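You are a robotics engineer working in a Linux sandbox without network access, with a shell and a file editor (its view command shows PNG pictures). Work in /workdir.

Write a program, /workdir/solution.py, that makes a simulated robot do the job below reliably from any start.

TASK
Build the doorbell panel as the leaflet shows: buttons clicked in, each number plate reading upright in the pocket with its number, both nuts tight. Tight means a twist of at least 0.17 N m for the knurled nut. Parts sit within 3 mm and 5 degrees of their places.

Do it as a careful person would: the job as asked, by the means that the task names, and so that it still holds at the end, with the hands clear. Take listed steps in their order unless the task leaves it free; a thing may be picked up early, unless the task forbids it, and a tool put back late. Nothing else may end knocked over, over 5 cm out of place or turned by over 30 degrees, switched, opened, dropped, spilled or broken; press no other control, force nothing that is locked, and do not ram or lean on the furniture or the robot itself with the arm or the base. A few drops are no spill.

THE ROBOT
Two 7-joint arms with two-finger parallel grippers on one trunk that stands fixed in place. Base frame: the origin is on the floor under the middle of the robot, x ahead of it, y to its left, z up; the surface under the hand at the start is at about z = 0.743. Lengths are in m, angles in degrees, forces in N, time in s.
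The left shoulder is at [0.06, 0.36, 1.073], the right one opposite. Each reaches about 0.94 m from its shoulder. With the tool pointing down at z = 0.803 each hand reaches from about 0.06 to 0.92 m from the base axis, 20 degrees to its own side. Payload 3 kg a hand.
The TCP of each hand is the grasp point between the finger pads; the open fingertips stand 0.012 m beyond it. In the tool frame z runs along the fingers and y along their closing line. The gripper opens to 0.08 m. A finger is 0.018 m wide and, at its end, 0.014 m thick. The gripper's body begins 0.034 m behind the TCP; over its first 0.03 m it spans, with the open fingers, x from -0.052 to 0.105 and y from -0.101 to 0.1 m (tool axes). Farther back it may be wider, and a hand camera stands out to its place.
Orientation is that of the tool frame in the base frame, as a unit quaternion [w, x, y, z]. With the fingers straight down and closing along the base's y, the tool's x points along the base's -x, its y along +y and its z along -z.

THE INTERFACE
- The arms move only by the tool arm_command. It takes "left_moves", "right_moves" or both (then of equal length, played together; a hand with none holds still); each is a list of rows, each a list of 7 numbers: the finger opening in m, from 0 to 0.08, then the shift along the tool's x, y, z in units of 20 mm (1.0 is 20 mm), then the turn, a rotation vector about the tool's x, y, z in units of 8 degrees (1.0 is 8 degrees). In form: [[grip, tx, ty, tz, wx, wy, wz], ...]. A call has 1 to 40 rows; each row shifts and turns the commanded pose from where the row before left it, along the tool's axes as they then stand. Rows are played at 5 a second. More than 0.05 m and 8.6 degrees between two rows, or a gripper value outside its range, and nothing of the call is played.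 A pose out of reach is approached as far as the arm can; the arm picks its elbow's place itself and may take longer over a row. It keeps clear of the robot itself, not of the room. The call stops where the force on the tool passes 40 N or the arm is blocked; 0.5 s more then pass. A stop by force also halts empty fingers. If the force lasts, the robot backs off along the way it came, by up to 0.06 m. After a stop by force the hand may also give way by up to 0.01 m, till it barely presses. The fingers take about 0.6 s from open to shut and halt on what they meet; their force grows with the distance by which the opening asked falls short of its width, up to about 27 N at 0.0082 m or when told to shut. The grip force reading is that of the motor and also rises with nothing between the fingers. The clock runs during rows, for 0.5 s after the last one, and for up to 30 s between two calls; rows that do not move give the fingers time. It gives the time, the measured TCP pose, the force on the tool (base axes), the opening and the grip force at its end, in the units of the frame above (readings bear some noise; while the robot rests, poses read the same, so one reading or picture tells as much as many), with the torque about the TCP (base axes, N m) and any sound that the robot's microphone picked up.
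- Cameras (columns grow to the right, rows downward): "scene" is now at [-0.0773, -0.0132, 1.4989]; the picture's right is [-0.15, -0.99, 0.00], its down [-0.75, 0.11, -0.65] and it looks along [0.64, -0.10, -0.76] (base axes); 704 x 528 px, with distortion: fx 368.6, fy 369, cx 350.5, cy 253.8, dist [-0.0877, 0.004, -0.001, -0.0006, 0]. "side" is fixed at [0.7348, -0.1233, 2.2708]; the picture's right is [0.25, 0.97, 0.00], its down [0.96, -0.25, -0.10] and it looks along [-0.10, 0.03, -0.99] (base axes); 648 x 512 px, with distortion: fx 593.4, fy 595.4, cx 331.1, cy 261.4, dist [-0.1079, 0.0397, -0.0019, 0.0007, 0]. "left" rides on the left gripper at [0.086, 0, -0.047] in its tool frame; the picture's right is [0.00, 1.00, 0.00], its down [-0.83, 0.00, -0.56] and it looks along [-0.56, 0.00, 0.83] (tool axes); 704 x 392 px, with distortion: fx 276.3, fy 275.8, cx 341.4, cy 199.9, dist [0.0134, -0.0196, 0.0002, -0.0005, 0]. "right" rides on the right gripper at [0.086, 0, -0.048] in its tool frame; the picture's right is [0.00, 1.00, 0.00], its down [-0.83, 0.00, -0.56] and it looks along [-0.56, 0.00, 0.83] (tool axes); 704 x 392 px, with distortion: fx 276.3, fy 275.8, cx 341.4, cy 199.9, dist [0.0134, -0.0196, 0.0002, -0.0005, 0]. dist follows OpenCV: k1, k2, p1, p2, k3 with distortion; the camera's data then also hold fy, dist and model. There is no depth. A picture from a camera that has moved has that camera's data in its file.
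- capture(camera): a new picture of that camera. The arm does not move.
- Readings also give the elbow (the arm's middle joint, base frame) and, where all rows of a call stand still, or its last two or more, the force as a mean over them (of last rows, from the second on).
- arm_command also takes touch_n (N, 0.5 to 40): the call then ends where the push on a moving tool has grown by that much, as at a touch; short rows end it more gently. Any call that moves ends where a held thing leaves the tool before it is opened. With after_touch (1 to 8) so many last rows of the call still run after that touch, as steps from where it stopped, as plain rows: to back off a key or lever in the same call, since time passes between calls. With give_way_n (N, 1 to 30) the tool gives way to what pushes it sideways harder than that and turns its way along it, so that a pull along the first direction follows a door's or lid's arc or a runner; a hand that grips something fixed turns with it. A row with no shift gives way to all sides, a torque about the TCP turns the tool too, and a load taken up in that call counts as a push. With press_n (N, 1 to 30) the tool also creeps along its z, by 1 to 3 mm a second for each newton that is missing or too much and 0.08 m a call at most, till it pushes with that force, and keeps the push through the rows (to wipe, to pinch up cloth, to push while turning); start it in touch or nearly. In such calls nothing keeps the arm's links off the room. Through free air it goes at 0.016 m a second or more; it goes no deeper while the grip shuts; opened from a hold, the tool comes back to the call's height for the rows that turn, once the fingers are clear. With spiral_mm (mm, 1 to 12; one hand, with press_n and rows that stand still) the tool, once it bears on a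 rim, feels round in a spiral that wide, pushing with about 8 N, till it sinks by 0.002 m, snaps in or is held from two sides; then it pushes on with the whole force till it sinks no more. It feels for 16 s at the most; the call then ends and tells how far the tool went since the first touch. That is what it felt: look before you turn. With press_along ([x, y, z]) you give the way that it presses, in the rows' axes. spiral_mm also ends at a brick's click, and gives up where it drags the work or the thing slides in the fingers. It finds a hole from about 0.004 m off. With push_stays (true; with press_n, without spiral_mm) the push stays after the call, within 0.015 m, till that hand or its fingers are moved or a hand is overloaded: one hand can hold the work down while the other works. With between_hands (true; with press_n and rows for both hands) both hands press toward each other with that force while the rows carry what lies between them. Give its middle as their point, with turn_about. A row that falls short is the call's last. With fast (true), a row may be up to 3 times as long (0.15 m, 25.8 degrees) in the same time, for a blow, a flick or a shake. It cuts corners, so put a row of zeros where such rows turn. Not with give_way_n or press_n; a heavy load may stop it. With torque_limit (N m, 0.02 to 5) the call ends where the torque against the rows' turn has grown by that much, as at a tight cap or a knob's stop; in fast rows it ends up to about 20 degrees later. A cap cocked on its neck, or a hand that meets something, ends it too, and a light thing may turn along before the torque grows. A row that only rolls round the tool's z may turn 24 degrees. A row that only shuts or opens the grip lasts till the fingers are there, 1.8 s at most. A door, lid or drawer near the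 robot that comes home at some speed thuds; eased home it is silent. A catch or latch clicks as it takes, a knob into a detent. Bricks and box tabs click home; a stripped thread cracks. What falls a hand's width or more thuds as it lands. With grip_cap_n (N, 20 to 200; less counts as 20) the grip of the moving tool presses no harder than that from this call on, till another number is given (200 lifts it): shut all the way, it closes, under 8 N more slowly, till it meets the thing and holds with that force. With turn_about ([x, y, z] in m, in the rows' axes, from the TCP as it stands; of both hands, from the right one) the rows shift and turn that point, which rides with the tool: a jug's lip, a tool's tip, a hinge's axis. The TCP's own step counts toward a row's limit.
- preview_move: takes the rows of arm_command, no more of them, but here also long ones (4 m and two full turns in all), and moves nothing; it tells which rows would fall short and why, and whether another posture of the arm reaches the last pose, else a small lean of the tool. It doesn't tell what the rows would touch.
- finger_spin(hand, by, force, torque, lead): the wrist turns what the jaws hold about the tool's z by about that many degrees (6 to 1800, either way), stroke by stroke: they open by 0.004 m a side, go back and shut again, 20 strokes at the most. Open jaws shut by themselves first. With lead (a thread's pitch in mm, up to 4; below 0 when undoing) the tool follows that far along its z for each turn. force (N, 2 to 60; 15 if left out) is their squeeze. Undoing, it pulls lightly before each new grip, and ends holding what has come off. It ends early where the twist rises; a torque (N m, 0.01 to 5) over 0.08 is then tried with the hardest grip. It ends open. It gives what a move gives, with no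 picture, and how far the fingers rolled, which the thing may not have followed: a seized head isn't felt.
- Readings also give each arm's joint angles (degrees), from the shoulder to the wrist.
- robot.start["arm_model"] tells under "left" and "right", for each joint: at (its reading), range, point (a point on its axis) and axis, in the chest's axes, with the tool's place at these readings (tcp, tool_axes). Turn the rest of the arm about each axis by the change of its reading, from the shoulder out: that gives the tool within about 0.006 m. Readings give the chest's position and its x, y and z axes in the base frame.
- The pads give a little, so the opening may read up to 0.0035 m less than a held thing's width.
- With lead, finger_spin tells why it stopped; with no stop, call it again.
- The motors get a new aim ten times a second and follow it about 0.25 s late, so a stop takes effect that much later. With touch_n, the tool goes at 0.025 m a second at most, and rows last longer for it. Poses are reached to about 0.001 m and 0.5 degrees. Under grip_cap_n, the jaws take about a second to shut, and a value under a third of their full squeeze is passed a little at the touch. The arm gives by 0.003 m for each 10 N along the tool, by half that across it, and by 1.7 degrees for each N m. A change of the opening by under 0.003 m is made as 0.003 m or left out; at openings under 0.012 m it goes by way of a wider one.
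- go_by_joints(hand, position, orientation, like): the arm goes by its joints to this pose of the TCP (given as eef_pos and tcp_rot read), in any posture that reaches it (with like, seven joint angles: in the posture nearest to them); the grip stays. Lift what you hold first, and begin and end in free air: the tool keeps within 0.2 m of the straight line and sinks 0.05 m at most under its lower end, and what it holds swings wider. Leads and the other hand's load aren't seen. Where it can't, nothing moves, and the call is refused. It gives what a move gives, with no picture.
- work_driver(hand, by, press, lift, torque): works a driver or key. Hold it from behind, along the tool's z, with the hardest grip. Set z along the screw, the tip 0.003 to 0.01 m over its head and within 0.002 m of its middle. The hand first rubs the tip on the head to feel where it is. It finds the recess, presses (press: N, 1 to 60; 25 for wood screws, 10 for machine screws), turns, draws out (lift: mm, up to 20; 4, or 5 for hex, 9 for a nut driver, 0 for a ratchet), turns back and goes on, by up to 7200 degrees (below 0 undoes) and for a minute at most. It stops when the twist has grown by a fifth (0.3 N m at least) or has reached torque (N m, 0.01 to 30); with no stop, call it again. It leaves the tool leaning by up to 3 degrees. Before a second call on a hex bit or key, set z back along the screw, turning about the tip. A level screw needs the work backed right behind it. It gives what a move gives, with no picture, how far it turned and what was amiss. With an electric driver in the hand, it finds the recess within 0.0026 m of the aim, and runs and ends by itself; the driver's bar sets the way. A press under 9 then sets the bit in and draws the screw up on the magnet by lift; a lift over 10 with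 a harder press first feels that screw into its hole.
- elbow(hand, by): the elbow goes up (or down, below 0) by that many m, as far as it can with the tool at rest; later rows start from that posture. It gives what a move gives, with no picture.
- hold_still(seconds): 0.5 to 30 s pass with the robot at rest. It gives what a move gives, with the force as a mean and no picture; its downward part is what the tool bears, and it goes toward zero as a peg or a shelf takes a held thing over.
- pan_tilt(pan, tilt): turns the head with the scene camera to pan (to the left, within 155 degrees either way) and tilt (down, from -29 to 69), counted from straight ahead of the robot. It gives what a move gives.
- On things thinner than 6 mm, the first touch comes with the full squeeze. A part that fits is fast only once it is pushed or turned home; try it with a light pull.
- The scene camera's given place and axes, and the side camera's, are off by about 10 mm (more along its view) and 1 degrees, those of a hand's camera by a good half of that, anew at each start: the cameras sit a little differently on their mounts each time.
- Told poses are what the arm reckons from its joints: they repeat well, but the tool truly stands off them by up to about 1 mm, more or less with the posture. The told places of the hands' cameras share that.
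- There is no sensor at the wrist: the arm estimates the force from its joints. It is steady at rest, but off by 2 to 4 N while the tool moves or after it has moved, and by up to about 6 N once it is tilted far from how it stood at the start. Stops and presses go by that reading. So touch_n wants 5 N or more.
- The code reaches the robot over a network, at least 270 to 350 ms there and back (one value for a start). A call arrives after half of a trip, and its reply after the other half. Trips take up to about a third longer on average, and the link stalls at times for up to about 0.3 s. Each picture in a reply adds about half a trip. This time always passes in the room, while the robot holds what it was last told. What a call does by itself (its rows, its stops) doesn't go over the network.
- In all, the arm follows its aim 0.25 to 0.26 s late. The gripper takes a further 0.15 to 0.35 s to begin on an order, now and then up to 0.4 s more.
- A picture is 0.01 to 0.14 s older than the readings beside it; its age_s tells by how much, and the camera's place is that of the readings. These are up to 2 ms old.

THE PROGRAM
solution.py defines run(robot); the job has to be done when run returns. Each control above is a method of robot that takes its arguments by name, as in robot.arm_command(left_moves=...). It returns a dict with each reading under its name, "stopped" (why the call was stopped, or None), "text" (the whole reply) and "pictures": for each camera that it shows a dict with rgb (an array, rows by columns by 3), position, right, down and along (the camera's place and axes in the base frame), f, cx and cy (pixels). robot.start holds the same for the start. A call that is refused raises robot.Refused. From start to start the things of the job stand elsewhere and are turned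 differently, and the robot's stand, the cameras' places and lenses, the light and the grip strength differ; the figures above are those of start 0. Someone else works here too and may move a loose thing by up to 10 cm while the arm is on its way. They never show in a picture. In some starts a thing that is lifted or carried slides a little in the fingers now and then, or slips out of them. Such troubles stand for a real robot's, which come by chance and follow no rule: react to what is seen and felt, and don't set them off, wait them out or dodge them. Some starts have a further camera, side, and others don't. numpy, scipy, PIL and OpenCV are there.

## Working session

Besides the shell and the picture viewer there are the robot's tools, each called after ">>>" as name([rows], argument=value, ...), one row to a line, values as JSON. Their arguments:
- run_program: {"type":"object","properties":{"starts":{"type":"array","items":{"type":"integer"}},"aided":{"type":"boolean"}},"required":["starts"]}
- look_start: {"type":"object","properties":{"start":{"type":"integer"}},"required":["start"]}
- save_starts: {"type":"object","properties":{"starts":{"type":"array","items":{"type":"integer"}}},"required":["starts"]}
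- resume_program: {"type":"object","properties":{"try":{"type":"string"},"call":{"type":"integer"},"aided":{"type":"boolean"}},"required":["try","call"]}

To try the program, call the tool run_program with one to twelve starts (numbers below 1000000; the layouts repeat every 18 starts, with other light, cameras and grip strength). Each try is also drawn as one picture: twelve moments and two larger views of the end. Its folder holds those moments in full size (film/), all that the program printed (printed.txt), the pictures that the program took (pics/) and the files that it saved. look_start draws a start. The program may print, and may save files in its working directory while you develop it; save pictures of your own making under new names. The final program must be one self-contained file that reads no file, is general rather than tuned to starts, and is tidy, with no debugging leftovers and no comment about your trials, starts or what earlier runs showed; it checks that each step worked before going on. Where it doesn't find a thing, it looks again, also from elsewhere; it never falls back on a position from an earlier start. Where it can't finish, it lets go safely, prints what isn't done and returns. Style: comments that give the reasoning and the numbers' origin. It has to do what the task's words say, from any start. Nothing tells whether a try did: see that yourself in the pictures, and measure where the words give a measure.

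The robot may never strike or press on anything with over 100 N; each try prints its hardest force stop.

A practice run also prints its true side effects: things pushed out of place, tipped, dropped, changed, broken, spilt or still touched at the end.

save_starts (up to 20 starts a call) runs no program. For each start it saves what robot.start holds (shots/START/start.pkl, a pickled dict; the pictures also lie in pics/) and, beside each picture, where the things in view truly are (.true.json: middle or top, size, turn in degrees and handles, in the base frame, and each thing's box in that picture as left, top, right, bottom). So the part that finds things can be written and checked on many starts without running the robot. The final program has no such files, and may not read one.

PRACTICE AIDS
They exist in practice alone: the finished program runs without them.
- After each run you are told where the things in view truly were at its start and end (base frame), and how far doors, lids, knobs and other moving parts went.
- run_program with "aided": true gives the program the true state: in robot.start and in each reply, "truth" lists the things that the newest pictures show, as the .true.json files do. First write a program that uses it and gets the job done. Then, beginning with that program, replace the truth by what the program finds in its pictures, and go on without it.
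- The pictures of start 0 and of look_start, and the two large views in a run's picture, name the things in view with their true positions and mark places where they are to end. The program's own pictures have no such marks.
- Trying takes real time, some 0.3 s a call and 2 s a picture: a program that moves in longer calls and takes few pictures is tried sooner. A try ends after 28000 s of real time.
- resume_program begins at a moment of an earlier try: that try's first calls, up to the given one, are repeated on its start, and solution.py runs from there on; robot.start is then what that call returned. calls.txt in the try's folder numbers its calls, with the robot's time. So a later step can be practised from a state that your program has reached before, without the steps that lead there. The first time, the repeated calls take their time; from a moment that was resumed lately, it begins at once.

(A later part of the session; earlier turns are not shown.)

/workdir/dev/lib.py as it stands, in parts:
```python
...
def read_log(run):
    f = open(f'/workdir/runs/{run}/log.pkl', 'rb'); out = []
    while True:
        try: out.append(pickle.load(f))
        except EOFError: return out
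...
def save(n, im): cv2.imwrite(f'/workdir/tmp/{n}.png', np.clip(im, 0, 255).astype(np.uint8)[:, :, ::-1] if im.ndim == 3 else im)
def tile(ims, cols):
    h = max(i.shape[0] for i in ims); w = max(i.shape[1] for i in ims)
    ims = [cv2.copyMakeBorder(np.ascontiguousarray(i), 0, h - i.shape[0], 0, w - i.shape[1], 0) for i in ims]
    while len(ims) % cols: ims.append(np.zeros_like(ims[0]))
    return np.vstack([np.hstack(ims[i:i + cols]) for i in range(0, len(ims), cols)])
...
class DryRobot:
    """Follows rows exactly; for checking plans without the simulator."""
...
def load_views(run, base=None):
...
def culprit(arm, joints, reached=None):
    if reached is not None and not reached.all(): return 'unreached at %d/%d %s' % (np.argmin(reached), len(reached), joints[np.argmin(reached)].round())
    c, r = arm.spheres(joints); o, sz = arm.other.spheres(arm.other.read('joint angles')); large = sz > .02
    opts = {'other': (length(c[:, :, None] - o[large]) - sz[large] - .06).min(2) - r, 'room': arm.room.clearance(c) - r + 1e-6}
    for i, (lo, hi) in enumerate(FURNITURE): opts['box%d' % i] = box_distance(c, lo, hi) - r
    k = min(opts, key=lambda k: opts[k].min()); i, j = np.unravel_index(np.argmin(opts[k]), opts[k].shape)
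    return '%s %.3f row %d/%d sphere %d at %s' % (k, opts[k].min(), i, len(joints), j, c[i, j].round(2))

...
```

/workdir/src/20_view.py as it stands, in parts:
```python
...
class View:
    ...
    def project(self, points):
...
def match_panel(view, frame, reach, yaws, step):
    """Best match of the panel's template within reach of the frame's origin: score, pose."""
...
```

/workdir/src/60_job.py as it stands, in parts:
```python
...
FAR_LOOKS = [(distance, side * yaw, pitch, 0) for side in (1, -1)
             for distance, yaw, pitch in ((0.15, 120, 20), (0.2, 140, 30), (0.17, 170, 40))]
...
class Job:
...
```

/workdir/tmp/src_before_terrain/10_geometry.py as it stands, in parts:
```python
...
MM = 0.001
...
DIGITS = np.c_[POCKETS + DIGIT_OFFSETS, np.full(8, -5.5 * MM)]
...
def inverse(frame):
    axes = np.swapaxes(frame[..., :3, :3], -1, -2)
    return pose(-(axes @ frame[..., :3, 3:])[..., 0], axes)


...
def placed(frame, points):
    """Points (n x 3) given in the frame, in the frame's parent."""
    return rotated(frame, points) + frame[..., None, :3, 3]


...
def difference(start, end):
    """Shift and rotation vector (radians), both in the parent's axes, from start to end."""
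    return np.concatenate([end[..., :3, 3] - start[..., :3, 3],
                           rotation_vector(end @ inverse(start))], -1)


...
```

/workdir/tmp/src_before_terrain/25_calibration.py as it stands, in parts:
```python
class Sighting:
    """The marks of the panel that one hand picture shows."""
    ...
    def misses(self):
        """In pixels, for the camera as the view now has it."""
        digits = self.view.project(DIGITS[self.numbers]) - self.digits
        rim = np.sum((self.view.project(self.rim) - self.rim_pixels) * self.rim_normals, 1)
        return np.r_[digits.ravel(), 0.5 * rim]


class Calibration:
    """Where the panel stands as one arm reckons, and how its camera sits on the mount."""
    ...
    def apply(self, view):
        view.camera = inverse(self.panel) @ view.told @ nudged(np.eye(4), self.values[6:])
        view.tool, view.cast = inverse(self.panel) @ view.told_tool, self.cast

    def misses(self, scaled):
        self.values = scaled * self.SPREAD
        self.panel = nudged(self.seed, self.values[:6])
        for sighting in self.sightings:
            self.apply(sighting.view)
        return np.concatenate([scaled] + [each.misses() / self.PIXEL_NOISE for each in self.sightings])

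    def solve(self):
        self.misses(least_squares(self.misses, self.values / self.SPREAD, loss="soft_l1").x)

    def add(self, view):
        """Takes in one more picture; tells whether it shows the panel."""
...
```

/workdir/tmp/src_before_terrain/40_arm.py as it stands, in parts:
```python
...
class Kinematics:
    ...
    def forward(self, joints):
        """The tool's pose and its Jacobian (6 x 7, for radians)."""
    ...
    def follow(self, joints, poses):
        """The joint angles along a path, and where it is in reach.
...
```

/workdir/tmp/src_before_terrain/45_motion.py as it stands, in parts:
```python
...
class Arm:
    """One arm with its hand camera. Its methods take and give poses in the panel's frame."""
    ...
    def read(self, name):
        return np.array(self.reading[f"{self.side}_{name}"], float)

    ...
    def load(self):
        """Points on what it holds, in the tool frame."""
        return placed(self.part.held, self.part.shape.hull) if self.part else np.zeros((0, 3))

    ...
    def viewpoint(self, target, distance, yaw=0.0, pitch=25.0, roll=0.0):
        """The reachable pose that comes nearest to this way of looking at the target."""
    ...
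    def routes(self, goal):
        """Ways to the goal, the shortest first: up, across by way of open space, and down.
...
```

```bash
cd /workdir && cat dev/seg.sh; Q=1 dev/seg.sh 026_start3 912 930 260; echo; Q=1 dev/seg.sh 026_start67 38 56 330
```

```text
#!/bin/bash
# seg.sh run from to [width]: a stretch of a trace, shortened
awk -v a=$2 -v b=$3 '/^\[/{n=substr($1,2)+0} n>=a && n<=b' /workdir/runs/$1/trace.txt | sed -E "s/arm_command//; s/'[a-z]*_moves': //; s/ +/ /g; s/; the commanded pose (is now the measured one|now lies.*got)//; s/the force on the tool changed by as much as was asked/touch/; s/ \((left|right) hand\)//; s/'hand': //" | ( [ -z "$Q" ] && sed -E "s/q \[[^]]*\]//" || cat ) | cut -c1-${4:-200}
[912 2082s] {4} [0.5523, -0.114, 0.7887] F [3.2, -1.2, -0.5] gap 0.017 31.0 q [24, 29, 2, 126, -2, 25, 75] | 
[913 2085s] {12} [0.7193, -0.2141, 0.8429] F [1.9, -1.2, 0.4] gap 0.017 31.5 q [13, 39, 0, 97, 1, 44, 59] | 
[913 2085s] CHAOS plate 6 [0.1009 0.0348 0. ]
[914 2087s] {1} [0.7192, -0.214, 0.843] F [1.7, -1.1, 0.4] gap 0.0251 0.0 q [13, 38, 0, 97, 1, 44, 59] | 
[914 2087s] TROUBLE the plate 6 was let go
[915 2090s] {10} [0.7379, -0.2052, 0.9244] F [3.4, -0.5, -1.6] gap 0.0797 0.0 q [5, 50, 9, 63, -1, 87, 20] | 
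[917 2093s] {5} [0.8255, -0.2153, 0.9294] F [1.6, -0.9, 1.7] gap 0.0797 0.0 q [7, 53, 6, 58, -5, 69, 20] | 
[919 2096s] {7} [0.7173, -0.3827, 0.924] F [1.4, -1.0, -0.1] gap 0.0797 0.0 q [-8, 41, 7, 78, -3, 81, 6] | 
[920 2096s] find plate 6 [124. 17. 10.] tilt 100 q 0.82 need 1 free True
[921 2105s] {10} [0.388, -0.4476, 1.0241] F [3.5, 0.2, -1.4] gap 0.0797 0.0 q [-16, -35, 1, 159, 0, 56, 0] | 
[922 2108s] go_by_joints {'left'} [0.3947, 0.3011, 1.0225] F [0.9, 0.7, 0.7] gap 0.08 0.1 q [-28, -43, 38, 158, 28, 61, -23] | 
[923 2112s] {17} [0.6646, -0.2495, 0.8724] F [0.4, 1.7, -0.2] gap 0.08 0.0 q [-111, -77, 133, 46, 24, 49, 15] | 
[925 2116s] {14} [0.6417, -0.0904, 0.8918] F [0.2, 1.4, 0.0] gap 0.08 0.0 q [-117, -47, 142, 88, 65, 55, 0] | 
[925 2116s] REFUSED go_by_joints it found no way there; nothing moved
[926 2118s] {4} [0.7107, -0.1615, 0.8879] F [0.2, 0.3, -0.7] gap 0.08 0.1 q [-126, -67, 140, 55, 78, 65, 8] | 
[926 2118s] REFUSED go_by_joints it found no way there; nothing moved
[926 2118s] REFUSED go_by_joints it found no way there; nothing moved
[926 2118s] look_at the left arm didn't get there: it found no way there; nothing moved
[927 2124s] {20} [0.613, -0.1441, 0.8833] F [-0.8, 2.0, -1.6] gap 0.08 0.1 q [-102, -52, 135, 88, 50, 42, -71] | 
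[927 2124s] REFUSED go_by_joints it found no way there; nothing moved
[928 2126s] {4} [0.6744, -0.2341, 0.8776] F [0.8, 1.2, -0.3] gap 0.08 0.0 q [-115, -72, 137, 51, 50, 50, -58] | 
[928 2126s] REFUSED go_by_joints it found no way there; nothing moved
[928 2126s] REFUSED go_by_joints it found no way there; nothing moved
[928 2126s] look_at the left arm didn't get there: it found no way there; nothing moved
[929 2133s] {24} [0.6254, -0.1237, 0.8814] F [0.0, 0.4, -0.4] gap 0.08 0.1 q [-93, -67, 116, 84, 64, 57, 63] | 
[929 2133s] REFUSED go_by_joints it found no way there; nothing moved
[929 2133s] REFUSED go_by_joints it found no way there; nothing moved
[929 2133s] REFUSED go_by_joints it found no way there; nothing moved
[929 2133s] look_at the left arm didn't get there: it found no way there; nothing moved
[929 2133s] TROUBLE the plate 6 isn't where it was
[930 2138s] {14} [0.3962, 0.3016, 1.0235] F [1.4, 1.0, -0.5] gap 0.08 0.1 q [-38, -48, 46, 157, 36, 66, -30] | 

[39 78s] {11} [0.3826, -0.4616, 0.9035] F [0.0, -0.7, 0.2] gap 0.0799 0.0 q [96, 74, -47, 59, 8, 23, -37] | 
[41 85s] {25} [0.3999, -0.4488, 0.9068] F [1.0, -0.3, 1.3] gap 0.0799 0.0 q [84, 63, -25, 65, 24, 15, 33] | 
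[43 88s] go_by_joints {'left'} [0.3998, -0.4492, 0.9065] F [0.4, -0.8, 0.6] gap 0.0799 0.2 q [67, 60, 0, 64, -23, 15, 61] | 
[44 94s] {22} [0.4477, -0.4574, 0.8748] F [1.2, -0.9, 0.2] gap 0.0799 0.1 q [66, 73, 2, 51, 24, 4, 102] | 
[46 97s] {8} [0.4498, -0.4447, 0.8984] F [0.5, -2.8, 0.2] gap 0.0799 0.0 q [65, 66, 3, 58, 42, 6, 105] | 
[48 100s] {5} [0.4778, -0.4439, 0.8916] F [1.1, -1.5, 0.2] gap 0.0799 0.0 q [60, 71, 7, 48, 43, 18, 107] | 
[49 100s] NOWAY here 0.019 there 0.043 spare -1.015 unreached at 3/42 [53. 78. 18. 34. 35. 44. 91.] | other 0.104 row 0/1 sphere 80 at [-0.08 -0.29 0.29] from [-0.0541 -0.0967 0.1174] to [-0.0179 -0.118 0.1302] [ 60. 71. 7. 48. 43. 18. 107.] [array([ 64., 67., 0., 58., -12., 5., -168.]), array([ 87., 76., -40., 51., 69., 17., -2
[49 100s] look_at the left arm finds no clear way
[49 100s] NOWAY here 0.019 there 0.041 spare -1.015 unreached at 3/41 [51. 73. 20. 42. 34. 40. 89.] | other 0.064 row 0/1 sphere 80 at [-0.03 -0.32 0.31] from [-0.0541 -0.0967 0.1174] to [ 0.0016 -0.1328 0.1501] [ 60. 71. 7. 48. 43. 18. 107.] [array([ 65., 63., 0., 59., -45., 13., -128.]), array([ 91., 72., -40., 59., 43., 13., 
[49 100s] look_at the left arm finds no clear way
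[49 100s] NOWAY here 0.019 there 0.015 spare -1.014 unreached at 3/39 [54. 83. 18. 25. 32. 47. 95.] | other 0.063 row 0/1 sphere 80 at [ 0.03 -0.32 0.27] from [-0.0541 -0.0967 0.1174] to [ 0.0234 -0.1249 0.1174] [ 60. 71. 7. 48. 43. 18. 107.] [array([ 68., 74., 0., 41., -53., 26., -101.]), array([ 86., 79., -40., 45., 8., 19., -
[49 100s] look_at the left arm finds no clear way
[49 100s] NOWAY here 0.019 there 0.024 spare -1.015 unreached at 3/39 [53. 80. 17. 29. 34. 46. 94.] | other 0.058 row 0/1 sphere 80 at [ 0.03 -0.32 0.28] from [-0.0541 -0.0967 0.1174] to [ 0.0226 -0.1295 0.1263] [ 60. 71. 7. 48. 43. 18. 107.] [array([ 68., 70., 0., 46., -55., 25., -99.]), array([ 88., 76., -40., 50., 8., 17., -1
[49 100s] look_at the left arm finds no clear way
[49 100s] NOWAY here 0.019 there 0.041 spare -1.015 unreached at 3/41 [51. 73. 20. 42. 34. 40. 89.] | other 0.064 row 0/1 sphere 80 at [-0.03 -0.32 0.31] from [-0.0541 -0.0967 0.1174] to [ 0.0016 -0.1328 0.1501] [ 60. 71. 7. 48. 43. 18. 107.] [array([ 65., 63., 0., 59., -45., 13., -128.]), array([ 91., 72., -40., 59., 43., 13., 
[49 100s] look_at the left arm finds no clear way
[49 100s] calibrated left 0 [ 0. 0. -0. 0. 0. -0. 0. 0. 0. 0. 0. -0.]
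[50 112s] {23} [0.3222, 0.1416, 1.0212] F [0.5, -0.3, -0.6] gap 0.0799 0.0 q [35, -34, 4, 159, 3, 55, -3] | 
[51 114s] {5} [0.2793, -0.6742, 0.92] F [0.2, 0.8, 1.6] gap 0.0799 0.0 q [-25, -3, -29, 144, -6, 59, -6] | 
[53 116s] {6} [0.3885, -0.776, 0.9197] F [-0.7, 0.4, 0.8] gap 0.0799 0.1 q [-26, 21, -26, 114, 6, 67, -14] | 
[55 119s] {6} [0.4979, -0.8791, 0.9207] F [-1.5, 0.7, -0.3] gap 0.0799 0.1 q [-35, 48, -22, 69, 13, 85, -13] | 
```

```bash
cd /workdir && cat dev/t_monte.py dev/t_plan.py
```

```text
"""Dry runs of set-up and planner on random stands and layouts: t_monte.py first count [-v]."""
exec(open('/workdir/dev/lib.py').read())
import traceback
V='-v' in sys.argv
LAY,PANELS=pickle.load(open('/workdir/tmp/layouts.pkl','rb'))
EVENTS=[]
def log(*a):
    if V: print(*a)
    if str(a[0]).startswith(('NOWAY','TROUBLE')): EVENTS.append(' '.join(map(str,a)))
Arm.look=lambda a: 'view'
def _add(c,view): c.panel=TRUE[0]; c.sightings.append(1); return True
Calibration.add=_add; Inventory.search=lambda *a: None; TRUE=[None,None]
def find_leaflet(v): return TRUE[1]
class Noisy(DryRobot):
    worst=(1,'')
    def arm_command(s,**k):
        n='left' if 'left_moves' in k else 'right'; K=s.kin[n]; st=s.state=dict(s.state)
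        T=pose(st[n+'_eef_pos'],Rotation.from_quat(np.roll(st[n+'_tcp_rot'],-1)).as_matrix()); path=[]
        for r in np.array(k[n+'_moves']):
            assert length(r[1:4])<=2.5 and length(r[4:])*8<=8.6,r
            T=T@pose(r[1:4]*.02,Rotation.from_rotvec(np.radians(r[4:]*8)).as_matrix()); s.t+=.2; path.append(T)
        s.t+=.8; T=path[-1]=nudged(T,G.normal(size=6)*[.0003,.0003,.0003,.002,.002,.002])
        q0=np.array(st[n+'_joint angles']); q=K.follow(q0,np.array(path))[0]
        c,r=K.spheres(q); c=placed(inverse(TRUE[0]),c); d=s.room.clearance(c)-r
        if d.min()<s.worst[0] and d.min()<d[0].min(): i,j=np.unravel_index(d.argmin(),d.shape); s.worst=(d.min(),'%s sphere %d at %s t%.0f'%(n,j,c[i,j].round(2),s.t))
        null=np.linalg.svd(K.forward(q[-1])[1])[2][-1]; q=K.follow(q[-1]+null*G.normal()*.05*np.abs(q[-1]-q0)[:6].max(),T[None])[0][-1]
        st[n+'_eef_pos']=T[:3,3]; st[n+'_tcp_rot']=np.roll(Rotation.from_matrix(T[:3,:3]).as_quat(),1); st[n+'_joint angles']=q
        st[n+'_finger_gap']=max(k[n+'_moves'][0][0],.02)
        return st
class Dry(Job):
    def find_panel(s): return nudged(TRUE[0],G.normal(size=6)*[.012,.012,.007,0,0,.03])
    def inspect(s,arm,part):
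        yaw=arm.easy_heading(part.place)+(0,25,-25)[s.troubles%3]; n=0
        for t,p,r in ((0,15,-20),(0,15,20),(-70,-5,0),(70,-5,0)):
            if n<2: n+=bool(s.look_at(arm,part.place,.22 if part.shape is FACE_PLATE else .15,yaw+t,p,r))
        if n<2: raise Trouble('no view')
    def pick(s,part,move):
        arm=move.arm; arm.grip=move.opening; part.failed_grasps.append(move.grasp); arm.travel(move.grasp@shift(z=-APPROACH),move.grasp); part.failed_grasps.pop(); arm.glide(move.grasp)
        part.held=squared(part.shape,inverse(arm.tool)@part.frame); s.inventory.loose.remove(part); arm.part=part; arm.rise(.02)
    def set_down(s,arm):
        part=arm.part; Job.set_down(s,arm); tilt,fall=landing(part.shape,part.frame)
        axis=unit(np.cross(Z,part.frame[:3,2])); part.frame=lowered(part.shape,nudged(part.frame,np.r_[0,0,0,axis*np.radians(tilt-part.tilt)]))
    def measure_slip(s,arm): pass
    def hunt(s,shape,near,rounds): pass
    def press_home(s,arm,*a): arm.rise(.01); return True
    def tighten(s,arm,part,seat):
        f=arm.easy_heading(seat[:3,3])+45; arm.go(aim(seat[:3,3]+.035*Z,f),aim(seat[:3,3]+TIP*Z,f)); return True
def layout(room):
    parts=[Part(FACE_PLATE,lowered(FACE_PLATE,shift(-.307,-.105)))]
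    for sh in [SPEAKER,*PLATES,NUT,NUT]+[BUTTON]*8:
        while True:
            x,y=(G.uniform(-.52,-.19),G.uniform(-.06,.16)) if sh is BUTTON else (G.uniform(.19,.48),G.uniform(-.19,.13))
            if G.random()<.1: x,y=np.array([x,y])+G.normal(size=2)*.05
            f=lowered(sh,shift(x,y)@turn(Z,G.uniform(0,360))@sh.rests[G.integers(len(sh.rests)) if G.random()<.15 and sh is not SPEAKER else 0])
            h=placed(f,sh.hull)
            if np.ptp(ground_height(h))==0 and ground_height(h)[0]<-.02 and inside(h,BENCH,-.01).all() and room.clearance(h+.012*Z).min()>.008 and all(p.distance(h).min()>.012 for p in parts): break
        parts.append(Part(sh,f))
    return parts
first,count=[int(a) for a in sys.argv[1:3]]
for seed in range(first,first+count):
    G=np.random.default_rng(seed); RANDOM=np.random.default_rng(0); t=time.time(); r=Noisy(G.choice(sorted(PANELS)))
    yaw=G.uniform(-8,8); mid=np.array([G.uniform(-.08,.11),G.uniform(-.70,-.45)])
    if G.random()<.08: yaw=G.choice([-1,1])*G.uniform(20,45); mid=np.array([-np.sign(yaw)*.08,G.uniform(-.72,-.6)])
    TRUE[0]=inverse(shift(*mid,-G.uniform(.772,.79))@turn(Z,90+yaw)@shift(-.06)); TRUE[1]=LAY[G.integers(18)]['leaflet']
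    r.room=Room(); r.room.leaflet=TRUE[1]; job=Dry(r); out=[]; EVENTS.clear()
    try:
        job.set_up(); job.inventory.loose=layout(r.room); out.append('arms %d, setup events %d'%(len(job.arms),len(EVENTS)))
        for shape,seat in STEPS:
            EVENTS.clear()
            try: job.fit(shape,seat); out+=['%s: %d troubles'%(shape.name,job.troubles)]*(job.troubles>0)
            except Trouble as e:
                held=[a for a in job.arms if a.part]
                p=held[0].part if held else max([p for p in job.inventory.loose if p.shape is shape],key=lambda p:p.troubles+p.carries)
                out.append('\n    FAILED %s: %s tilt %.0f yaw %.0f carries %d'%(e,(p.place*1000).round(),p.tilt,np.degrees(np.arctan2(p.frame[1,0],p.frame[0,0])),p.carries))
                out+=['\n      '+x[:230] for x in EVENTS if 'NOWAY' in x][-1:]
                if held: held[0].part=None
                else: job.inventory.loose.remove(p)
                job.inventory.fitted.append(Part(shape,seat))
        job.finish()
    except Exception as e: out.append('\n    CRASH '+(str(e) if isinstance(e,Trouble) else traceback.format_exc()[-500:]))
    print(seed,mid.round(2),'yaw %.0f'%yaw,'cpu %.0f'%(time.time()-t),'worst %.3f %s'%r.worst if r.worst[0]<.002 else '','; '.join(out),flush=True)
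"""Dry run of the planner with perfect perception."""
exec(open('/workdir/dev/lib.py').read())
VERBOSE[0]='-v' in sys.argv
LAY,PANELS=pickle.load(open('/workdir/tmp/layouts.pkl','rb')); SH={s.name:s for s in KIT}
Arm.look=lambda a: 'view'
class Dry(Job):
    def inspect(s,arm,part):
        n=[s.look_at(arm,part.place,.15,arm.easy_heading(part.place),15,r) for r in (-20,20)]
        if not all(n): s.story+='(noview)'
        s.story+='!'*bool(s.troubles)
    def pick(s,part,move):
        arm=move.arm; arm.grip=move.opening; arm.travel(move.grasp@shift(z=-APPROACH),move.grasp); arm.glide(move.grasp)
        part.held=squared(part.shape,inverse(arm.tool)@part.frame); s.inventory.loose.remove(part); arm.part=part; s.t0=part.tilt; arm.rise(.02)
        s.story+=arm.side[0]; s.lean=angle_between(move.grasp[:3,2],-Z)
    def set_down(s,arm):
        part=arm.part; Job.set_down(s,arm); tilt,fall=landing(part.shape,part.frame); s.story+='[%s %.0f/%.0f>%.0f]'%(part.shape.name,s.t0,s.lean,part.tilt)
        axis=unit(np.cross(Z,part.frame[:3,2])); part.frame=lowered(part.shape,nudged(part.frame,np.r_[0,0,0,axis*np.radians(tilt-part.tilt)]))
    def measure_slip(s,arm): pass
    def press_home(s,arm,*a): arm.rise(.01); return True
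    def tighten(s,arm,part,seat):
        f=arm.easy_heading(seat[:3,3])+45; arm.go(aim(seat[:3,3]+.035*Z,f),aim(seat[:3,3]+TIP*Z,f))
        for d in (-170,120):
            path=arm.aimed@turn(Z,-np.linspace(0,d,25)); q,ok=arm.kinematics.follow(arm.read('joint angles'),arm.panel@path); s.story+='<%.2f>'%arm.room_around(q,ok|True).min()
        return True
for n in [int(a) for a in sys.argv[1:] if a.isdigit()] or sorted(PANELS):
    r=DryRobot(n); job=Dry(r); job.story=''; t=time.time(); L=LAY[n%18]
    arms=[Arm(r,s,job.room,PANELS[n]) for s in ('left','right')]; arms[0].other,arms[1].other=arms[1],arms[0]
    [a.choose_rest() for a in arms]; job.room.margin=.015; job.room.leaflet=L['leaflet']; job.inventory.loose=[Part(SH[a],f) for a,f in L['parts']]
    job.arms=[a for a in arms if all(a.viewpoint((0.025,0,0),*l) is not None for l in CALIBRATION_LOOKS[:2])]
    for a in job.arms: a.ready=True
    try:
        for shape,seat in STEPS: job.fit(shape,seat)
    except Trouble as e: job.story+=' FAILED '+str(e)
    print(n,[a.shoulder[:2].round(2).tolist() for a in arms],len(job.arms),job.story,'cpu %.0f sim %.0f postures %d'%(time.time()-t,r.t,getattr(r,'postures',0)),flush=True)
```

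```bash
cd /workdir && cat > tmp/a.py <<'EOF'
exec(open('/workdir/dev/lib.py').read())
LAY,PANELS=pickle.load(open('/workdir/tmp/layouts.pkl','rb'))
rows=[]
for n,P in PANELS.items():
    B=inverse(P); mid=placed(B,[[.06,0,0]])[0]; yaw=np.degrees(np.arctan2(B[1,0],B[0,0]))-90
    rows.append((n,mid[0],mid[1],yaw))
rows=np.array(rows)
print(len(rows)); print(rows[np.abs(rows[:,3])>9].round(2))
ok=rows[np.abs(rows[:,3])<=9]; print(np.percentile(ok[:,1:],[0,5,25,50,75,95,100],axis=0).round(2))
st,views=load_views('026_start67'); vs=[v for v in views if v.side=='left']
save('a',tile([cv2.resize(v.rgb,None,fx=.66,fy=.66) for v in vs],3))
EOF
python3 tmp/a.py
```

```text
93
[[ 13.    -0.1   -0.71  42.69]
 [ 85.    -0.1   -0.71  42.69]
 [ 67.    -0.1   -0.71  42.69]
 [103.    -0.1   -0.71  42.69]]
[[-0.07 -0.69 -6.72]
 [-0.06 -0.69 -6.57]
 [-0.04 -0.62 -5.58]
 [ 0.   -0.58 -2.87]
 [ 0.06 -0.54  1.54]
 [ 0.1  -0.53  6.27]
 [ 0.1  -0.43  6.64]]
```

View /workdir/tmp/a.png

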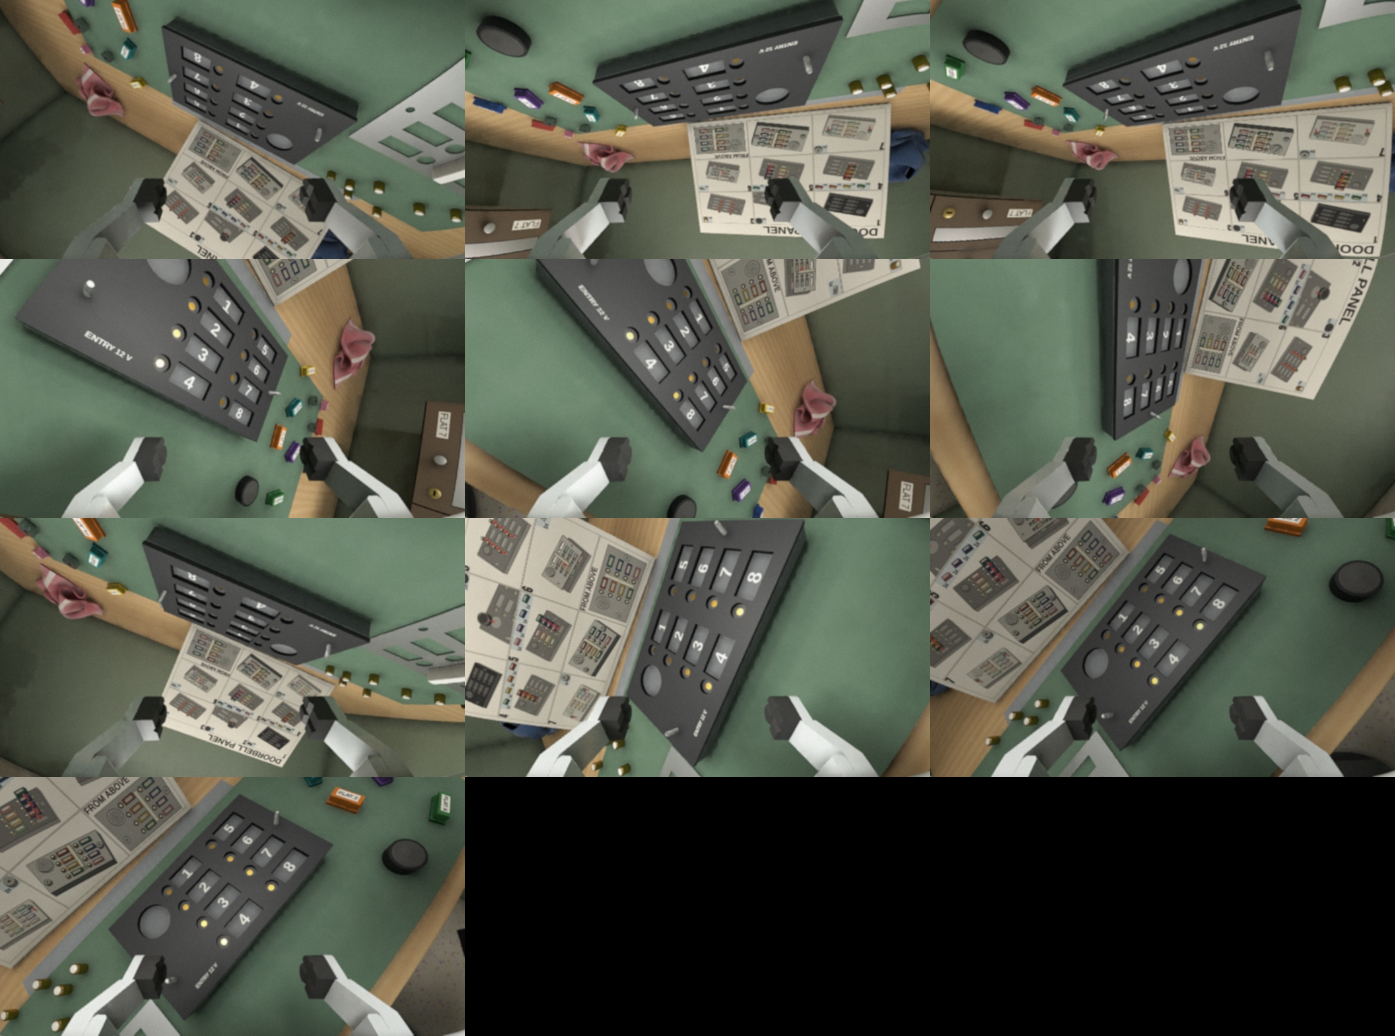

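```bash
cd /workdir && grep calibrated runs/023_start13/trace.txt | cut -c1-200; cat > tmp/a.py <<'EOF'
exec(open('/workdir/dev/lib.py').read())
run='026_start67'
st,views=load_views(run); vs=[v for v in views if v.side=='left']
S=pickle.load(open(f'/workdir/runs/{run}/state_0.pkl','rb')); P=S['arms'][0]['panel']
for v in vs:
    eye=(inverse(P)@v.told)[:3,3]; s=eye-DIGITS
    print(eye,(s[:,0]/s[:,2]).round(1),(s[:,1]/s[:,2]).round(1))
# routes
L=[e for e in read_log(run) if not isinstance(e[2],str)]
r=DryRobot(67); job=Job(r); arms=[Arm(r,s,job.room,P) for s in ('right','left')]; arms[0].other,arms[1].other=arms[1],arms[0]
for a,d in zip(arms,S['arms']): a.rest=d['rest']; a.reading=L[48][2]; a.commanded=a.told
job.room.margin=.015; job.room.leaflet=S['leaflet']; arm=arms[1]; print(arm.shoulder,arms[0].shoulder,arms[0].rest, placed(inverse(P),[arms[0].kinematics.forward(arms[0].rest)[0][:3,3]]))
goal=arm.viewpoint((.025,0,0),*FAR_LOOKS[0]); joints=arm.read('joint angles')
for first,posture,second in arm.routes(goal):
    early=arm.kinematics.follow(joints,P@np.array([arm.aimed,*first])); late=arm.kinematics.follow(early[0][-1] if posture is None else posture,P@second)
    print(len(first),None if posture is None else posture.round(),len(second),culprit(arm,*early)[:70],'|',culprit(arm,*late)[:70])
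EOF
python3 tmp/a.py | cut -c1-220 | awk 'NR<=11 || NR%3==0'
```

```text
[20 40s] calibrated right 10 [ 19.1566  -7.1847  -9.3604  -0.1087   0.2836 -11.1923  -1.1497  -2.7985  -4.0633  -0.0402   5.7882  -4.6103]
[46 102s] calibrated left 3 [ 0.1248 -0.2618  0.0788 -0.3102 -0.0164 -9.5474  1.9199  3.7322 13.6182  6.5556  2.8702  0.0839]
[-0.035 -0.234  0.177] [-0.1 -0.1 -0.1 -0.1 -0.7 -0.7 -0.7 -0.7] [-1.6 -1.4 -1.2 -1.  -1.6 -1.4 -1.2 -1. ]
[-0.056 -0.221  0.137] [-0.3 -0.3 -0.3 -0.3 -1.  -1.  -1.  -1. ] [-1.9 -1.7 -1.4 -1.2 -1.9 -1.7 -1.4 -1.2]
[-0.094 -0.204  0.136] [-0.6 -0.6 -0.6 -0.6 -1.3 -1.3 -1.3 -1.3] [-1.8 -1.6 -1.3 -1.1 -1.8 -1.6 -1.3 -1.1]
[-0.098 -0.086  0.167] [-0.5 -0.5 -0.5 -0.5 -1.1 -1.1 -1.1 -1.1] [-0.8 -0.6 -0.4 -0.2 -0.8 -0.6 -0.4 -0.2]
[-0.055 -0.141  0.191] [-0.2 -0.2 -0.2 -0.2 -0.7 -0.7 -0.7 -0.7] [-1.  -0.8 -0.6 -0.4 -1.  -0.8 -0.6 -0.4]
[-0.055 -0.205  0.16 ] [-0.3 -0.3 -0.3 -0.3 -0.8 -0.8 -0.8 -0.8] [-1.6 -1.3 -1.1 -0.9 -1.6 -1.3 -1.1 -0.9]
[ 0.024 -0.246  0.118] [ 0.3  0.3  0.3  0.3 -0.5 -0.5 -0.5 -0.5] [-2.4 -2.1 -1.8 -1.5 -2.4 -2.1 -1.9 -1.5]
[ 0.034 -0.144  0.172] [ 0.2  0.2  0.2  0.2 -0.3 -0.3 -0.3 -0.3] [-1.1 -0.9 -0.7 -0.5 -1.1 -0.9 -0.7 -0.5]
[ 0.004 -0.129  0.213] [ 0.1  0.1  0.1  0.1 -0.4 -0.4 -0.4 -0.4] [-0.8 -0.7 -0.5 -0.3 -0.8 -0.7 -0.5 -0.3]
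[-0.03  -0.098  0.212] [-0.1 -0.1 -0.1 -0.1 -0.5 -0.5 -0.5 -0.5] [-0.7 -0.5 -0.4 -0.2 -0.7 -0.5 -0.4 -0.2]
[-0.359 -0.951  0.299] [ 0.168 -0.461  0.299] [-45.003 -34.486   0.    159.091   0.002  55.394  -0.011] [[ 0.181 -0.121  0.248]]
1 None 1 other 0.095 row 0/2 sphere 2 at [-0.06 -0.28  0.27] | other 0.095 row 0/1 sphere 2 at [-0.06 -0.28  0.27]
3 None 3 other 0.095 row 1/4 sphere 2 at [-0.07 -0.3   0.28] | other 0.095 row 0/3 sphere 2 at [-0.07 -0.3   0.28]
5 None 5 unreached at 2/6 [ 66.  58.  -3.  68.  39.  22. 117.] | other 0.084 row 0/5 sphere 2 at [-0.04 -0.34  0.29]
5 None 5 unreached at 3/6 [ 65.  48.  -6.  81.  36.  26. 117.] | other 0.095 row 2/5 sphere 2 at [-0.07 -0.3   0.28]
5 [  27.   53.   40.   86.  -34.   32. -201.] 5 unreached at 3/6 [ 65.  48.  -6.  81.  36.  26. 117.] | unreached at 2/5 [  34.   71.   43.   64.  -35.   17. -208.]
7 [  34.   49.   40.   85.  -35.   51. -193.] 7 unreached at 2/8 [ 66.  56.  -4.  70.  38.  23. 117.] | unreached at 4/7 [  36.   73.   44.   61.  -38.   18. -205.]
8 [  23.   40.   40.   98.  -31.   54. -201.] 8 unreached at 3/9 [ 66.  48.  -7.  82.  36.  27. 118.] | unreached at 5/8 [  34.   71.   43.   64.  -35.   17. -208.]
43 [ 63.  72.   0.  46.  53.  20. 104.] 1 unreached at 1/44 [ 64.  71.   1.  49.  43.  12. 118.] | other 0.090 row 0/1 sphere 2 at [-0.06 -0.28  0.27]
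45 [ 86.  63. -40.  68.  82.  38. 100.] 3 unreached at 3/46 [ 67.  55.  -6.  73.  40.  17. 123.] | other 0.077 row 0/3 sphere 2 at [-0.06 -0.28  0.3 ]
47 [  35.   58.   40.   77.  -38.   33. -195.] 5 unreached at 2/48 [ 66.  58.  -3.  68.  39.  22. 117.] | unreached at 2/5 [  36.   74.   44.   60.  -38.   18. -206.]
47 [ 89.  52. -40.  84.  61.  43. 109.] 5 unreached at 3/48 [ 65.  48.  -6.  81.  36.  26. 117.] | other 0.078 row 2/5 sphere 2 at [-0.06 -0.28  0.3 ]
4 [  27.   53.   40.   87.  -34.   32. -201.] 48 unreached at 3/5 [ 65.  48.  -6.  81.  36.  26. 117.] | unreached at 15/48 [ 65.  73.  -1.  27. -20.  90. -75.]
6 [  34.   49.   40.   85.  -35.   50. -193.] 50 unreached at 2/7 [ 66.  56.  -4.  70.  38.  23. 117.] | unreached at 40/50 [ 77.  43. -16.  85.  21.  49. 120.]
7 [  23.   40.   40.   98.  -31.   54. -201.] 51 unreached at 3/8 [ 66.  48.  -7.  82.  36.  27. 118.] | unreached at 41/51 [ 76.  35. -22.  99.  16.  50. 123.]
```

```bash
cd /workdir && cat > tmp/a.py <<'EOF'
exec(open('/workdir/dev/lib.py').read())
for run in ('026_start67','023_start13'):
  st,views=load_views(run); vs=[v for v in views if v.side=='left'][:10]
  S=pickle.load(open(f'/workdir/runs/{run}/state_0.pkl','rb')); P=S['arms'][0]['panel']
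  c=Calibration(P)
  for v in vs:
    c.apply(v); sc,p=match_panel(v,np.eye(4),.25,np.arange(-9,9.1,1.5),2*MM)
    s=Sighting(v,p); s0=Sighting(v,np.eye(4))
    print('%.2f'%sc,(difference(np.eye(4),p)*[1e3,1e3,1e3,57,57,57]).round(1)[[0,1,5]],s.numbers,s0.numbers,len(s.rim),c.add(v),(c.values*1000).round(1))
EOF
python3 tmp/a.py | cut -c1-220
```

```text
0.51 [ -3.5 -18.1   1.5] [] [] 13 False [-0.  0.  0.  0.  0.  0.  0. -0. -0. -0.  0. -0.]
0.47 [ -7.6 -16.2   1.5] [] [] 13 False [ 0.  0. -0.  0.  0. -0.  0.  0.  0.  0.  0. -0.]
0.50 [-11.6 -16.3   1.5] [] [] 16 False [ 0.  0. -0.  0.  0. -0.  0.  0.  0.  0.  0. -0.]
0.58 [-0.1  2.   1.5] [1, 2, 3, 5, 6, 7] [1, 2, 3, 5, 6, 7] 12 False [ 0.  0. -0.  0.  0. -0.  0.  0.  0.  0.  0. -0.]
0.55 [-2.  -0.1  1.5] [2, 3, 6, 7] [2, 3, 6, 7] 12 False [ 0.  0. -0.  0.  0. -0.  0.  0.  0.  0.  0. -0.]
0.42 [-5.9 -2.2  1.5] [] [] 14 False [ 0.  0. -0.  0.  0. -0.  0.  0.  0.  0.  0. -0.]
0.41 [  4.6 -21.9   1.5] [] [] 14 False [ 0.  0. -0.  0.  0. -0.  0.  0.  0.  0.  0. -0.]
0.50 [ 13.7 -10.4  -1.5] [2, 3, 6, 7] [2, 3, 6, 7] 14 False [ 0.  0. -0.  0.  0. -0.  0.  0.  0.  0.  0. -0.]
0.59 [ 4.2 -7.9  1.5] [1, 2, 3, 5, 6, 7] [1, 2, 3, 5, 6, 7] 14 False [ 0.  0. -0.  0.  0. -0.  0.  0.  0.  0.  0. -0.]
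0.61 [ 4.2 -5.9  1.5] [0, 1, 2, 3, 4, 5, 6, 7] [0, 1, 2, 3, 4, 5, 6, 7] 12 False [ 0.  0. -0.  0.  0. -0.  0.  0.  0.  0.  0. -0.]
0.43 [  2.3 -11.9   1.5] [] [] 15 False [-0.  0.  0. -0.  0. -0.  0.  0.  0.  0.  0. -0.]
0.45 [ -1.5 -18.    1.5] [] [] 19 False [-0.  0.  0. -0.  0.  0. -0. -0.  0.  0. -0. -0.]
0.38 [ -1.3 -26.    1.5] [] [] 18 False [ 0.  0.  0.  0.  0.  0. -0. -0.  0. -0. -0. -0.]
0.44 [-5.8 -8.2  1.5] [1, 2, 3, 5, 6, 7] [1, 2, 3, 5, 6, 7] 10 True [  4.3  10.8   6.4   0.    0.  -14.8   0.    0.    0.5   3.1   0.4   3.4]
0.60 [ 6.1 -1.8  1.5] [1, 2, 3, 5, 6, 7] [1, 2, 3, 5, 6, 7] 11 True [ -0.2   1.1   0.3  -0.    0.  -12.8   1.    3.6  12.6   3.8   2.1   2.8]
0.37 [  2. -10.   0.] [] [] 21 False [ -0.2   1.1   0.3  -0.    0.  -12.8   1.    3.6  12.6   3.8   2.1   2.8]
0.46 [ 0.1 -4.   1.5] [3, 7] [3, 7] 13 False [ -0.2   1.1   0.3  -0.    0.  -12.8   1.    3.6  12.6   3.8   2.1   2.8]
0.65 [ 0.1 -4.   1.5] [0, 1, 2, 3, 4, 5, 6, 7] [1, 2, 3, 5, 6, 7] 17 True [ 0.1 -0.3  0.1 -0.3 -0.  -9.5  1.9  3.7 13.6  6.6  2.9  0.1]
0.40 [  0.3 -12.    1.5] [] [] 20 False [ 0.1 -0.3  0.1 -0.3 -0.  -9.5  1.9  3.7 13.6  6.6  2.9  0.1]
```

```bash
cd /workdir && for r in runs/02[356]*; do grep calibrated $r/trace.txt | tail -n +2; done | sed -E 's/([0-9]\.[0-9])[0-9]*/\1/g; s/ +/ /g' | cut -c1-120; cat > tmp/a.py <<'EOF'
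exec(open('/workdir/dev/lib.py').read())
run='026_start67'
st,views=load_views(run); vs=[v for v in views if v.side=='left'][:10]
S=pickle.load(open(f'/workdir/runs/{run}/state_0.pkl','rb')); P=S['arms'][0]['panel']
ims=[]
for v in (vs[3],vs[9]):
    c=Calibration(P); c.apply(v); sc,p=match_panel(v,np.eye(4),.25,np.arange(-9,9.1,1.5),2*MM)
    for g in (p,np.eye(4),np.eye(4)):
        s=Sighting(v,g); c.sightings=[s]; c.solve(); print((c.values*1000).round(1),s.misses().round(1))
    im=cv2.resize(v.rgb,None,fx=2,fy=2,interpolation=cv2.INTER_CUBIC)
    for q in np.r_[s.digits,s.rim_pixels]: cv2.circle(im,tuple((q*2+.5).astype(int)),2,(255,0,0),-1)
    for q in v.project(np.r_[DIGITS,s.rim]): cv2.circle(im,tuple((q*2+.5).astype(int)),2,(0,255,255),-1)
    ims.append(im[:650])
save('a',tile(ims,1))
EOF
python3 tmp/a.py | cut -c1-260
```

```text
[47 89s] calibrated left 10 [ 0.3 -0.0 -0.9 -0.0 -0.2 4.9 3.0 0.8 3.2 -5.9 1.8 2.5]
[47 87s] calibrated right 10 [-0.1 -0.0 -0.5 0.0 0.0 2.8 5.4 -7.1 0.1 8.3 -8.8 -9.4]
[46 102s] calibrated left 3 [ 0.1 -0.2 0.0 -0.3 -0.0 -9.5 1.9 3.7 13.6 6.5 2.8 0.0]
[46 84s] calibrated right 10 [ 0.0 -0.2 0.3 -0.9 -0.9 7.4 -1.5 1.0 -2.1 0.1 0.3 -3.7]
[46 91s] calibrated right 10 [ 0.1 -0.7 0.2 0.2 0.5 -1.2 2.7 0.9 -5.8 -2.7 8.5 -2.1]
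[46 86s] calibrated right 10 [-0.1 -0.0 0.5 -0.4 -0.1 4.8 5.1 -1.8 0.5 1.9 -1.1 -6.6]
[47 88s] calibrated left 10 [ 1.2 0.4 0.2 0.1 -0.2 -5.9 -0.5 2.7 -10.4 0.6 0.2 2.9]
[46 88s] calibrated right 10 [ 0.7 0.0 0.1 -0.3 -0.2 1.2 -5.8 1.0 4.2 17.2 9.8 0.1]
[47 94s] calibrated left 9 [-0.5 1.3 -0.5 1.8 0.0 -6.9 6.8 -3.9 -3.4 -4.6 10.3 -5.9]
[46 86s] calibrated right 10 [-0.0 -0.1 -0.0 0.2 0.7 -2.2 2.4 2.7 -1.8 -6.3 12.2 -2.3]
[47 86s] calibrated right 10 [ 0.4 -0.3 0.3 0.1 0.0 -4.0 -2.4 0.1 -3.8 2.1 3.8 4.2]
[46 88s] calibrated right 10 [-0.0 -0.2 0.1 0.1 -0.7 3.7 2.1 1.5 -1.7 -1.4 -5.7 -6.6 ]
[47 88s] calibrated right 10 [-0.0 -0.1 -0.5 1.0 0.4 1.3 -1.1 1.9 -6.2 1.1 3.4 -3.6]
[46 85s] calibrated left 10 [ 0.1 0.3 0.2 0.3 0.0 -2.6 -4.5 0.4 -16.4 5.4 -4.5 -5.9]
[46 92s] calibrated right 10 [ 0.2 -0.4 -0.0 0.2 0.7 -5.2 3.1 0.8 -5.5 -2.6 5.7 3.6]
[46 87s] calibrated right 10 [ 0.2 0.5 -1.8 -0.1 -0.2 -1.0 -0.9 4.8 6.7 3.8 2.4 -5.0]
[46 86s] calibrated right 10 [-0.2 0.1 -0.6 0.5 0.4 4.8 -5.0 -6.7 4.0 -1.8 7.7 1.7 ]
[46 86s] calibrated left 10 [ -0.7 -0.2 -0.3 0.2 0.2 -2.2 -0.7 -5.1 -12.9 -3.8 7.6 3.2]
[46 88s] calibrated right 10 [-0.5 -0.2 0.5 -0.0 -0.0 -1.6 -5.3 1.1 4.1 0.8 0.6 -0.8]
[46 88s] calibrated right 10 [-1.9 0.0 -0.2 -0.2 1.0 -2.6 2.6 -2.0 3.0 -3.5 -1.7 -2.6]
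[44 83s] calibrated right 9 [-0.0 0.4 -0.2 0.8 0.2 -7.1 -1.4 2.3 6.2 1.8 -1.0 1.1]
[46 84s] calibrated right 10 [-0.2 -0.0 -0.2 0.0 -0.1 -2.4 -2.7 2.0 -1.2 -3.6 -4.5 13.9]
[45 97s] calibrated left 0 [ 0. 0. -0. 0. 0. -0. 0. 0. 0. 0. 0. -0.]
[46 93s] calibrated right 9 [ 0.3 -0.1 0.3 0.1 0.1 -2.7 -4.0 -0.6 -10.0 -1.9 9.8 0.4]
[46 85s] calibrated left 10 [ 0.1 0.2 -0.3 0.2 0.1 1.1 -4.7 0.3 -16.1 5.2 -4.2 -5.3]
[47 97s] calibrated left 9 [-0.6 1.1 0.0 2.0 -0.0 -4.0 6.8 -3.6 -3.6 -3.3 9.8 -4.1]
[46 89s] calibrated right 10 [ 0.1 0.2 0.4 0.2 0.2 -15.5 -1.4 2.5 5.7 1.6 -2.0 3.9]
[49 100s] calibrated left 0 [ 0. 0. -0. 0. 0. -0. 0. 0. 0. 0. 0. -0.]
[  2.4 -11.2  -4.5   0.    0.   -6.   -0.    0.1  -0.4   0.9   0.4   0.8] [ 0.1 -0.1 -0.1 -0.  -0.   0.1  0.2  0.   0.  -0.1  0.  -0.1 -0.  -0.1 -0.1 -0.   0.1 -0.   0.  -0.1 -0.1 -0.  -0.2  0. ]
[  2.5 -11.4  -3.8   0.    0.   -5.9  -0.1   0.1  -0.4   1.4   2.9   1.6] [ 0.1 -0.2 -0.1 -0.1 -0.   0.2  0.1  0.  -0.  -0.   0.1  0.  -0.  -0.1  0.  -0.1  0.1 -0.   0.1 -0.1 -0.2 -0.1 -0.   0.  -0.1]
[  2.5 -11.4  -3.8   0.    0.   -5.7  -0.1   0.1  -0.4   1.3   2.8   1.5] [ 0.1 -0.2 -0.1 -0.1 -0.1  0.2  0.1  0.   0.  -0.   0.1  0.  -0.1 -0.1  0.  -0.1  0.1  0.   0.1 -0.1 -0.2 -0.1 -0.   0.  -0.1]
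[-4.4 -7.8 -8.3 -0.  -0.  -1.6 -0.1  0.1 -0.4 -1.1  3.2 -0.8] [-0.2 -0.  -0.2 -0.1 -0.1 -0.   0.2  0.1 -0.  -0.3  0.1 -0.1 -0.1 -0.1  0.1  0.  -0.1 -0.1 -2.   0.2  0.   0.1 -0.2 -0.  -0.2 -0.3 -0.3 -0.1]
[-4.5 -8.4 -7.8  0.  -0.  -1.7 -0.1  0.1 -0.4  2.1  3.5 -1.5] [-0.2 -0.1 -0.3 -0.1 -0.2 -0.   0.2  0.   0.  -0.2  0.1 -0.  -0.1 -0.1  0.1  0.  -0.1 -0.1  0.1  0.2 -0.4 -0.1  0.2  0.   0.   0.1 -0.  -0.2  0.1 -0.2 -0.2 -0.1 -0.1  0.  -0.3 -0.1 -0.1]
[-4.5 -8.4 -7.8  0.  -0.  -1.7 -0.1  0.1 -0.4  1.9  3.6 -1.4] [-0.2 -0.1 -0.3 -0.1 -0.2 -0.   0.2  0.1  0.  -0.2  0.1 -0.  -0.1 -0.1  0.1  0.  -0.1 -0.1  0.   0.1 -0.4 -0.   0.2 -0.1 -0.   0.1 -0.  -0.2  0.  -0.2 -0.2 -0.1 -0.1  0.1 -0.3 -0.1 -0.1]
```

```bash
cd /workdir && cat > tmp/a.py <<'EOF'
exec(open('/workdir/dev/lib.py').read())
rows=[]
for f in glob.glob('/workdir/runs/02[03456]*/state_0.pkl'):
    S=pickle.load(open(f,'rb')); run=f.split('/')[-2]; n=int(run.split('start')[1])
    A={a['side']:a for a in S['arms']}
    rows.append((n%18,n,run[:3],*['%s %.1f %.1f yaw %.1f'%(s[0],*A[s]['panel'][:2,3]*1000,1000*(np.arctan2(A[s]['panel'][1,0],A[s]['panel'][0,0])+np.pi/2)) for s in ('left','right')]))
for r in sorted(rows): print(*r)
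EOF
python3 tmp/a.py
```

```text
0 0 023 l 611.9 -110.2 yaw -81.4 r 611.6 -110.2 yaw -86.3
1 1 020 l 637.2 -0.9 yaw 100.9 r 637.3 -1.1 yaw 98.8
1 1 025 l 637.2 -1.0 yaw 99.9 r 637.1 -1.2 yaw 101.3
2 2 023 l 594.5 51.8 yaw 88.8 r 595.2 51.9 yaw 90.0
3 3 023 l 695.8 -107.8 yaw -123.1 r 696.4 -109.2 yaw -116.2
3 3 026 l 695.8 -107.8 yaw -125.2 r 696.4 -109.0 yaw -121.1
4 4 020 l 586.5 114.7 yaw 51.1 r 586.8 114.8 yaw 52.4
4 22 025 l 586.2 113.7 yaw 57.7 r 586.4 114.3 yaw 56.6
4 40 025 l 489.5 59.5 yaw 53.4 r 489.3 59.5 yaw 50.9
5 5 023 l 663.6 42.1 yaw 111.4 r 663.5 42.0 yaw 109.2
6 6 023 l 684.2 13.5 yaw 81.0 r 684.7 13.2 yaw 76.9
6 24 025 l 684.5 13.3 yaw 84.5 r 684.2 13.5 yaw 89.3
7 7 020 l 638.9 -28.6 yaw -56.5 r 639.2 -28.5 yaw -59.4
7 25 025 l 638.8 -29.2 yaw -52.0 r 639.6 -28.9 yaw -49.7
8 8 023 l 654.6 69.5 yaw 6.0 r 654.6 69.3 yaw 9.7
9 9 025 l 731.0 173.6 yaw 111.3 r 731.3 173.4 yaw 108.6
10 10 023 l 668.2 15.3 yaw 110.8 r 668.0 15.2 yaw 113.6
11 11 025 l 583.3 -62.6 yaw -98.5 r 583.1 -63.0 yaw -95.9
11 11 026 l 583.3 -62.7 yaw -98.9 r 583.2 -62.9 yaw -100.1
12 12 020 l 594.4 31.0 yaw -26.6 r 594.9 31.9 yaw -29.9
12 30 025 l 595.4 32.0 yaw -24.7 r 594.8 31.8 yaw -26.4
13 13 023 l 511.9 -550.4 yaw -753.8 r 511.8 -550.2 yaw -744.2
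13 67 026 l 512.2 -550.1 yaw -748.2 r 512.2 -550.1 yaw -748.2
14 14 023 l 595.7 145.4 yaw 109.9 r 595.8 145.1 yaw 117.3
14 32 025 l 596.4 145.3 yaw 117.9 r 594.4 145.4 yaw 115.3
15 15 023 l 736.0 89.5 yaw 7.3 r 736.2 88.8 yaw 6.0
15 15 025 l 736.1 89.4 yaw 5.3 r 736.3 88.9 yaw 0.1
16 16 023 l 671.2 100.9 yaw 88.6 r 671.0 100.8 yaw 93.5
16 34 026 l 671.2 100.9 yaw 90.9 r 671.4 101.1 yaw 75.3
17 17 023 l 603.9 -11.2 yaw 42.8 r 602.7 -11.7 yaw 48.7
```

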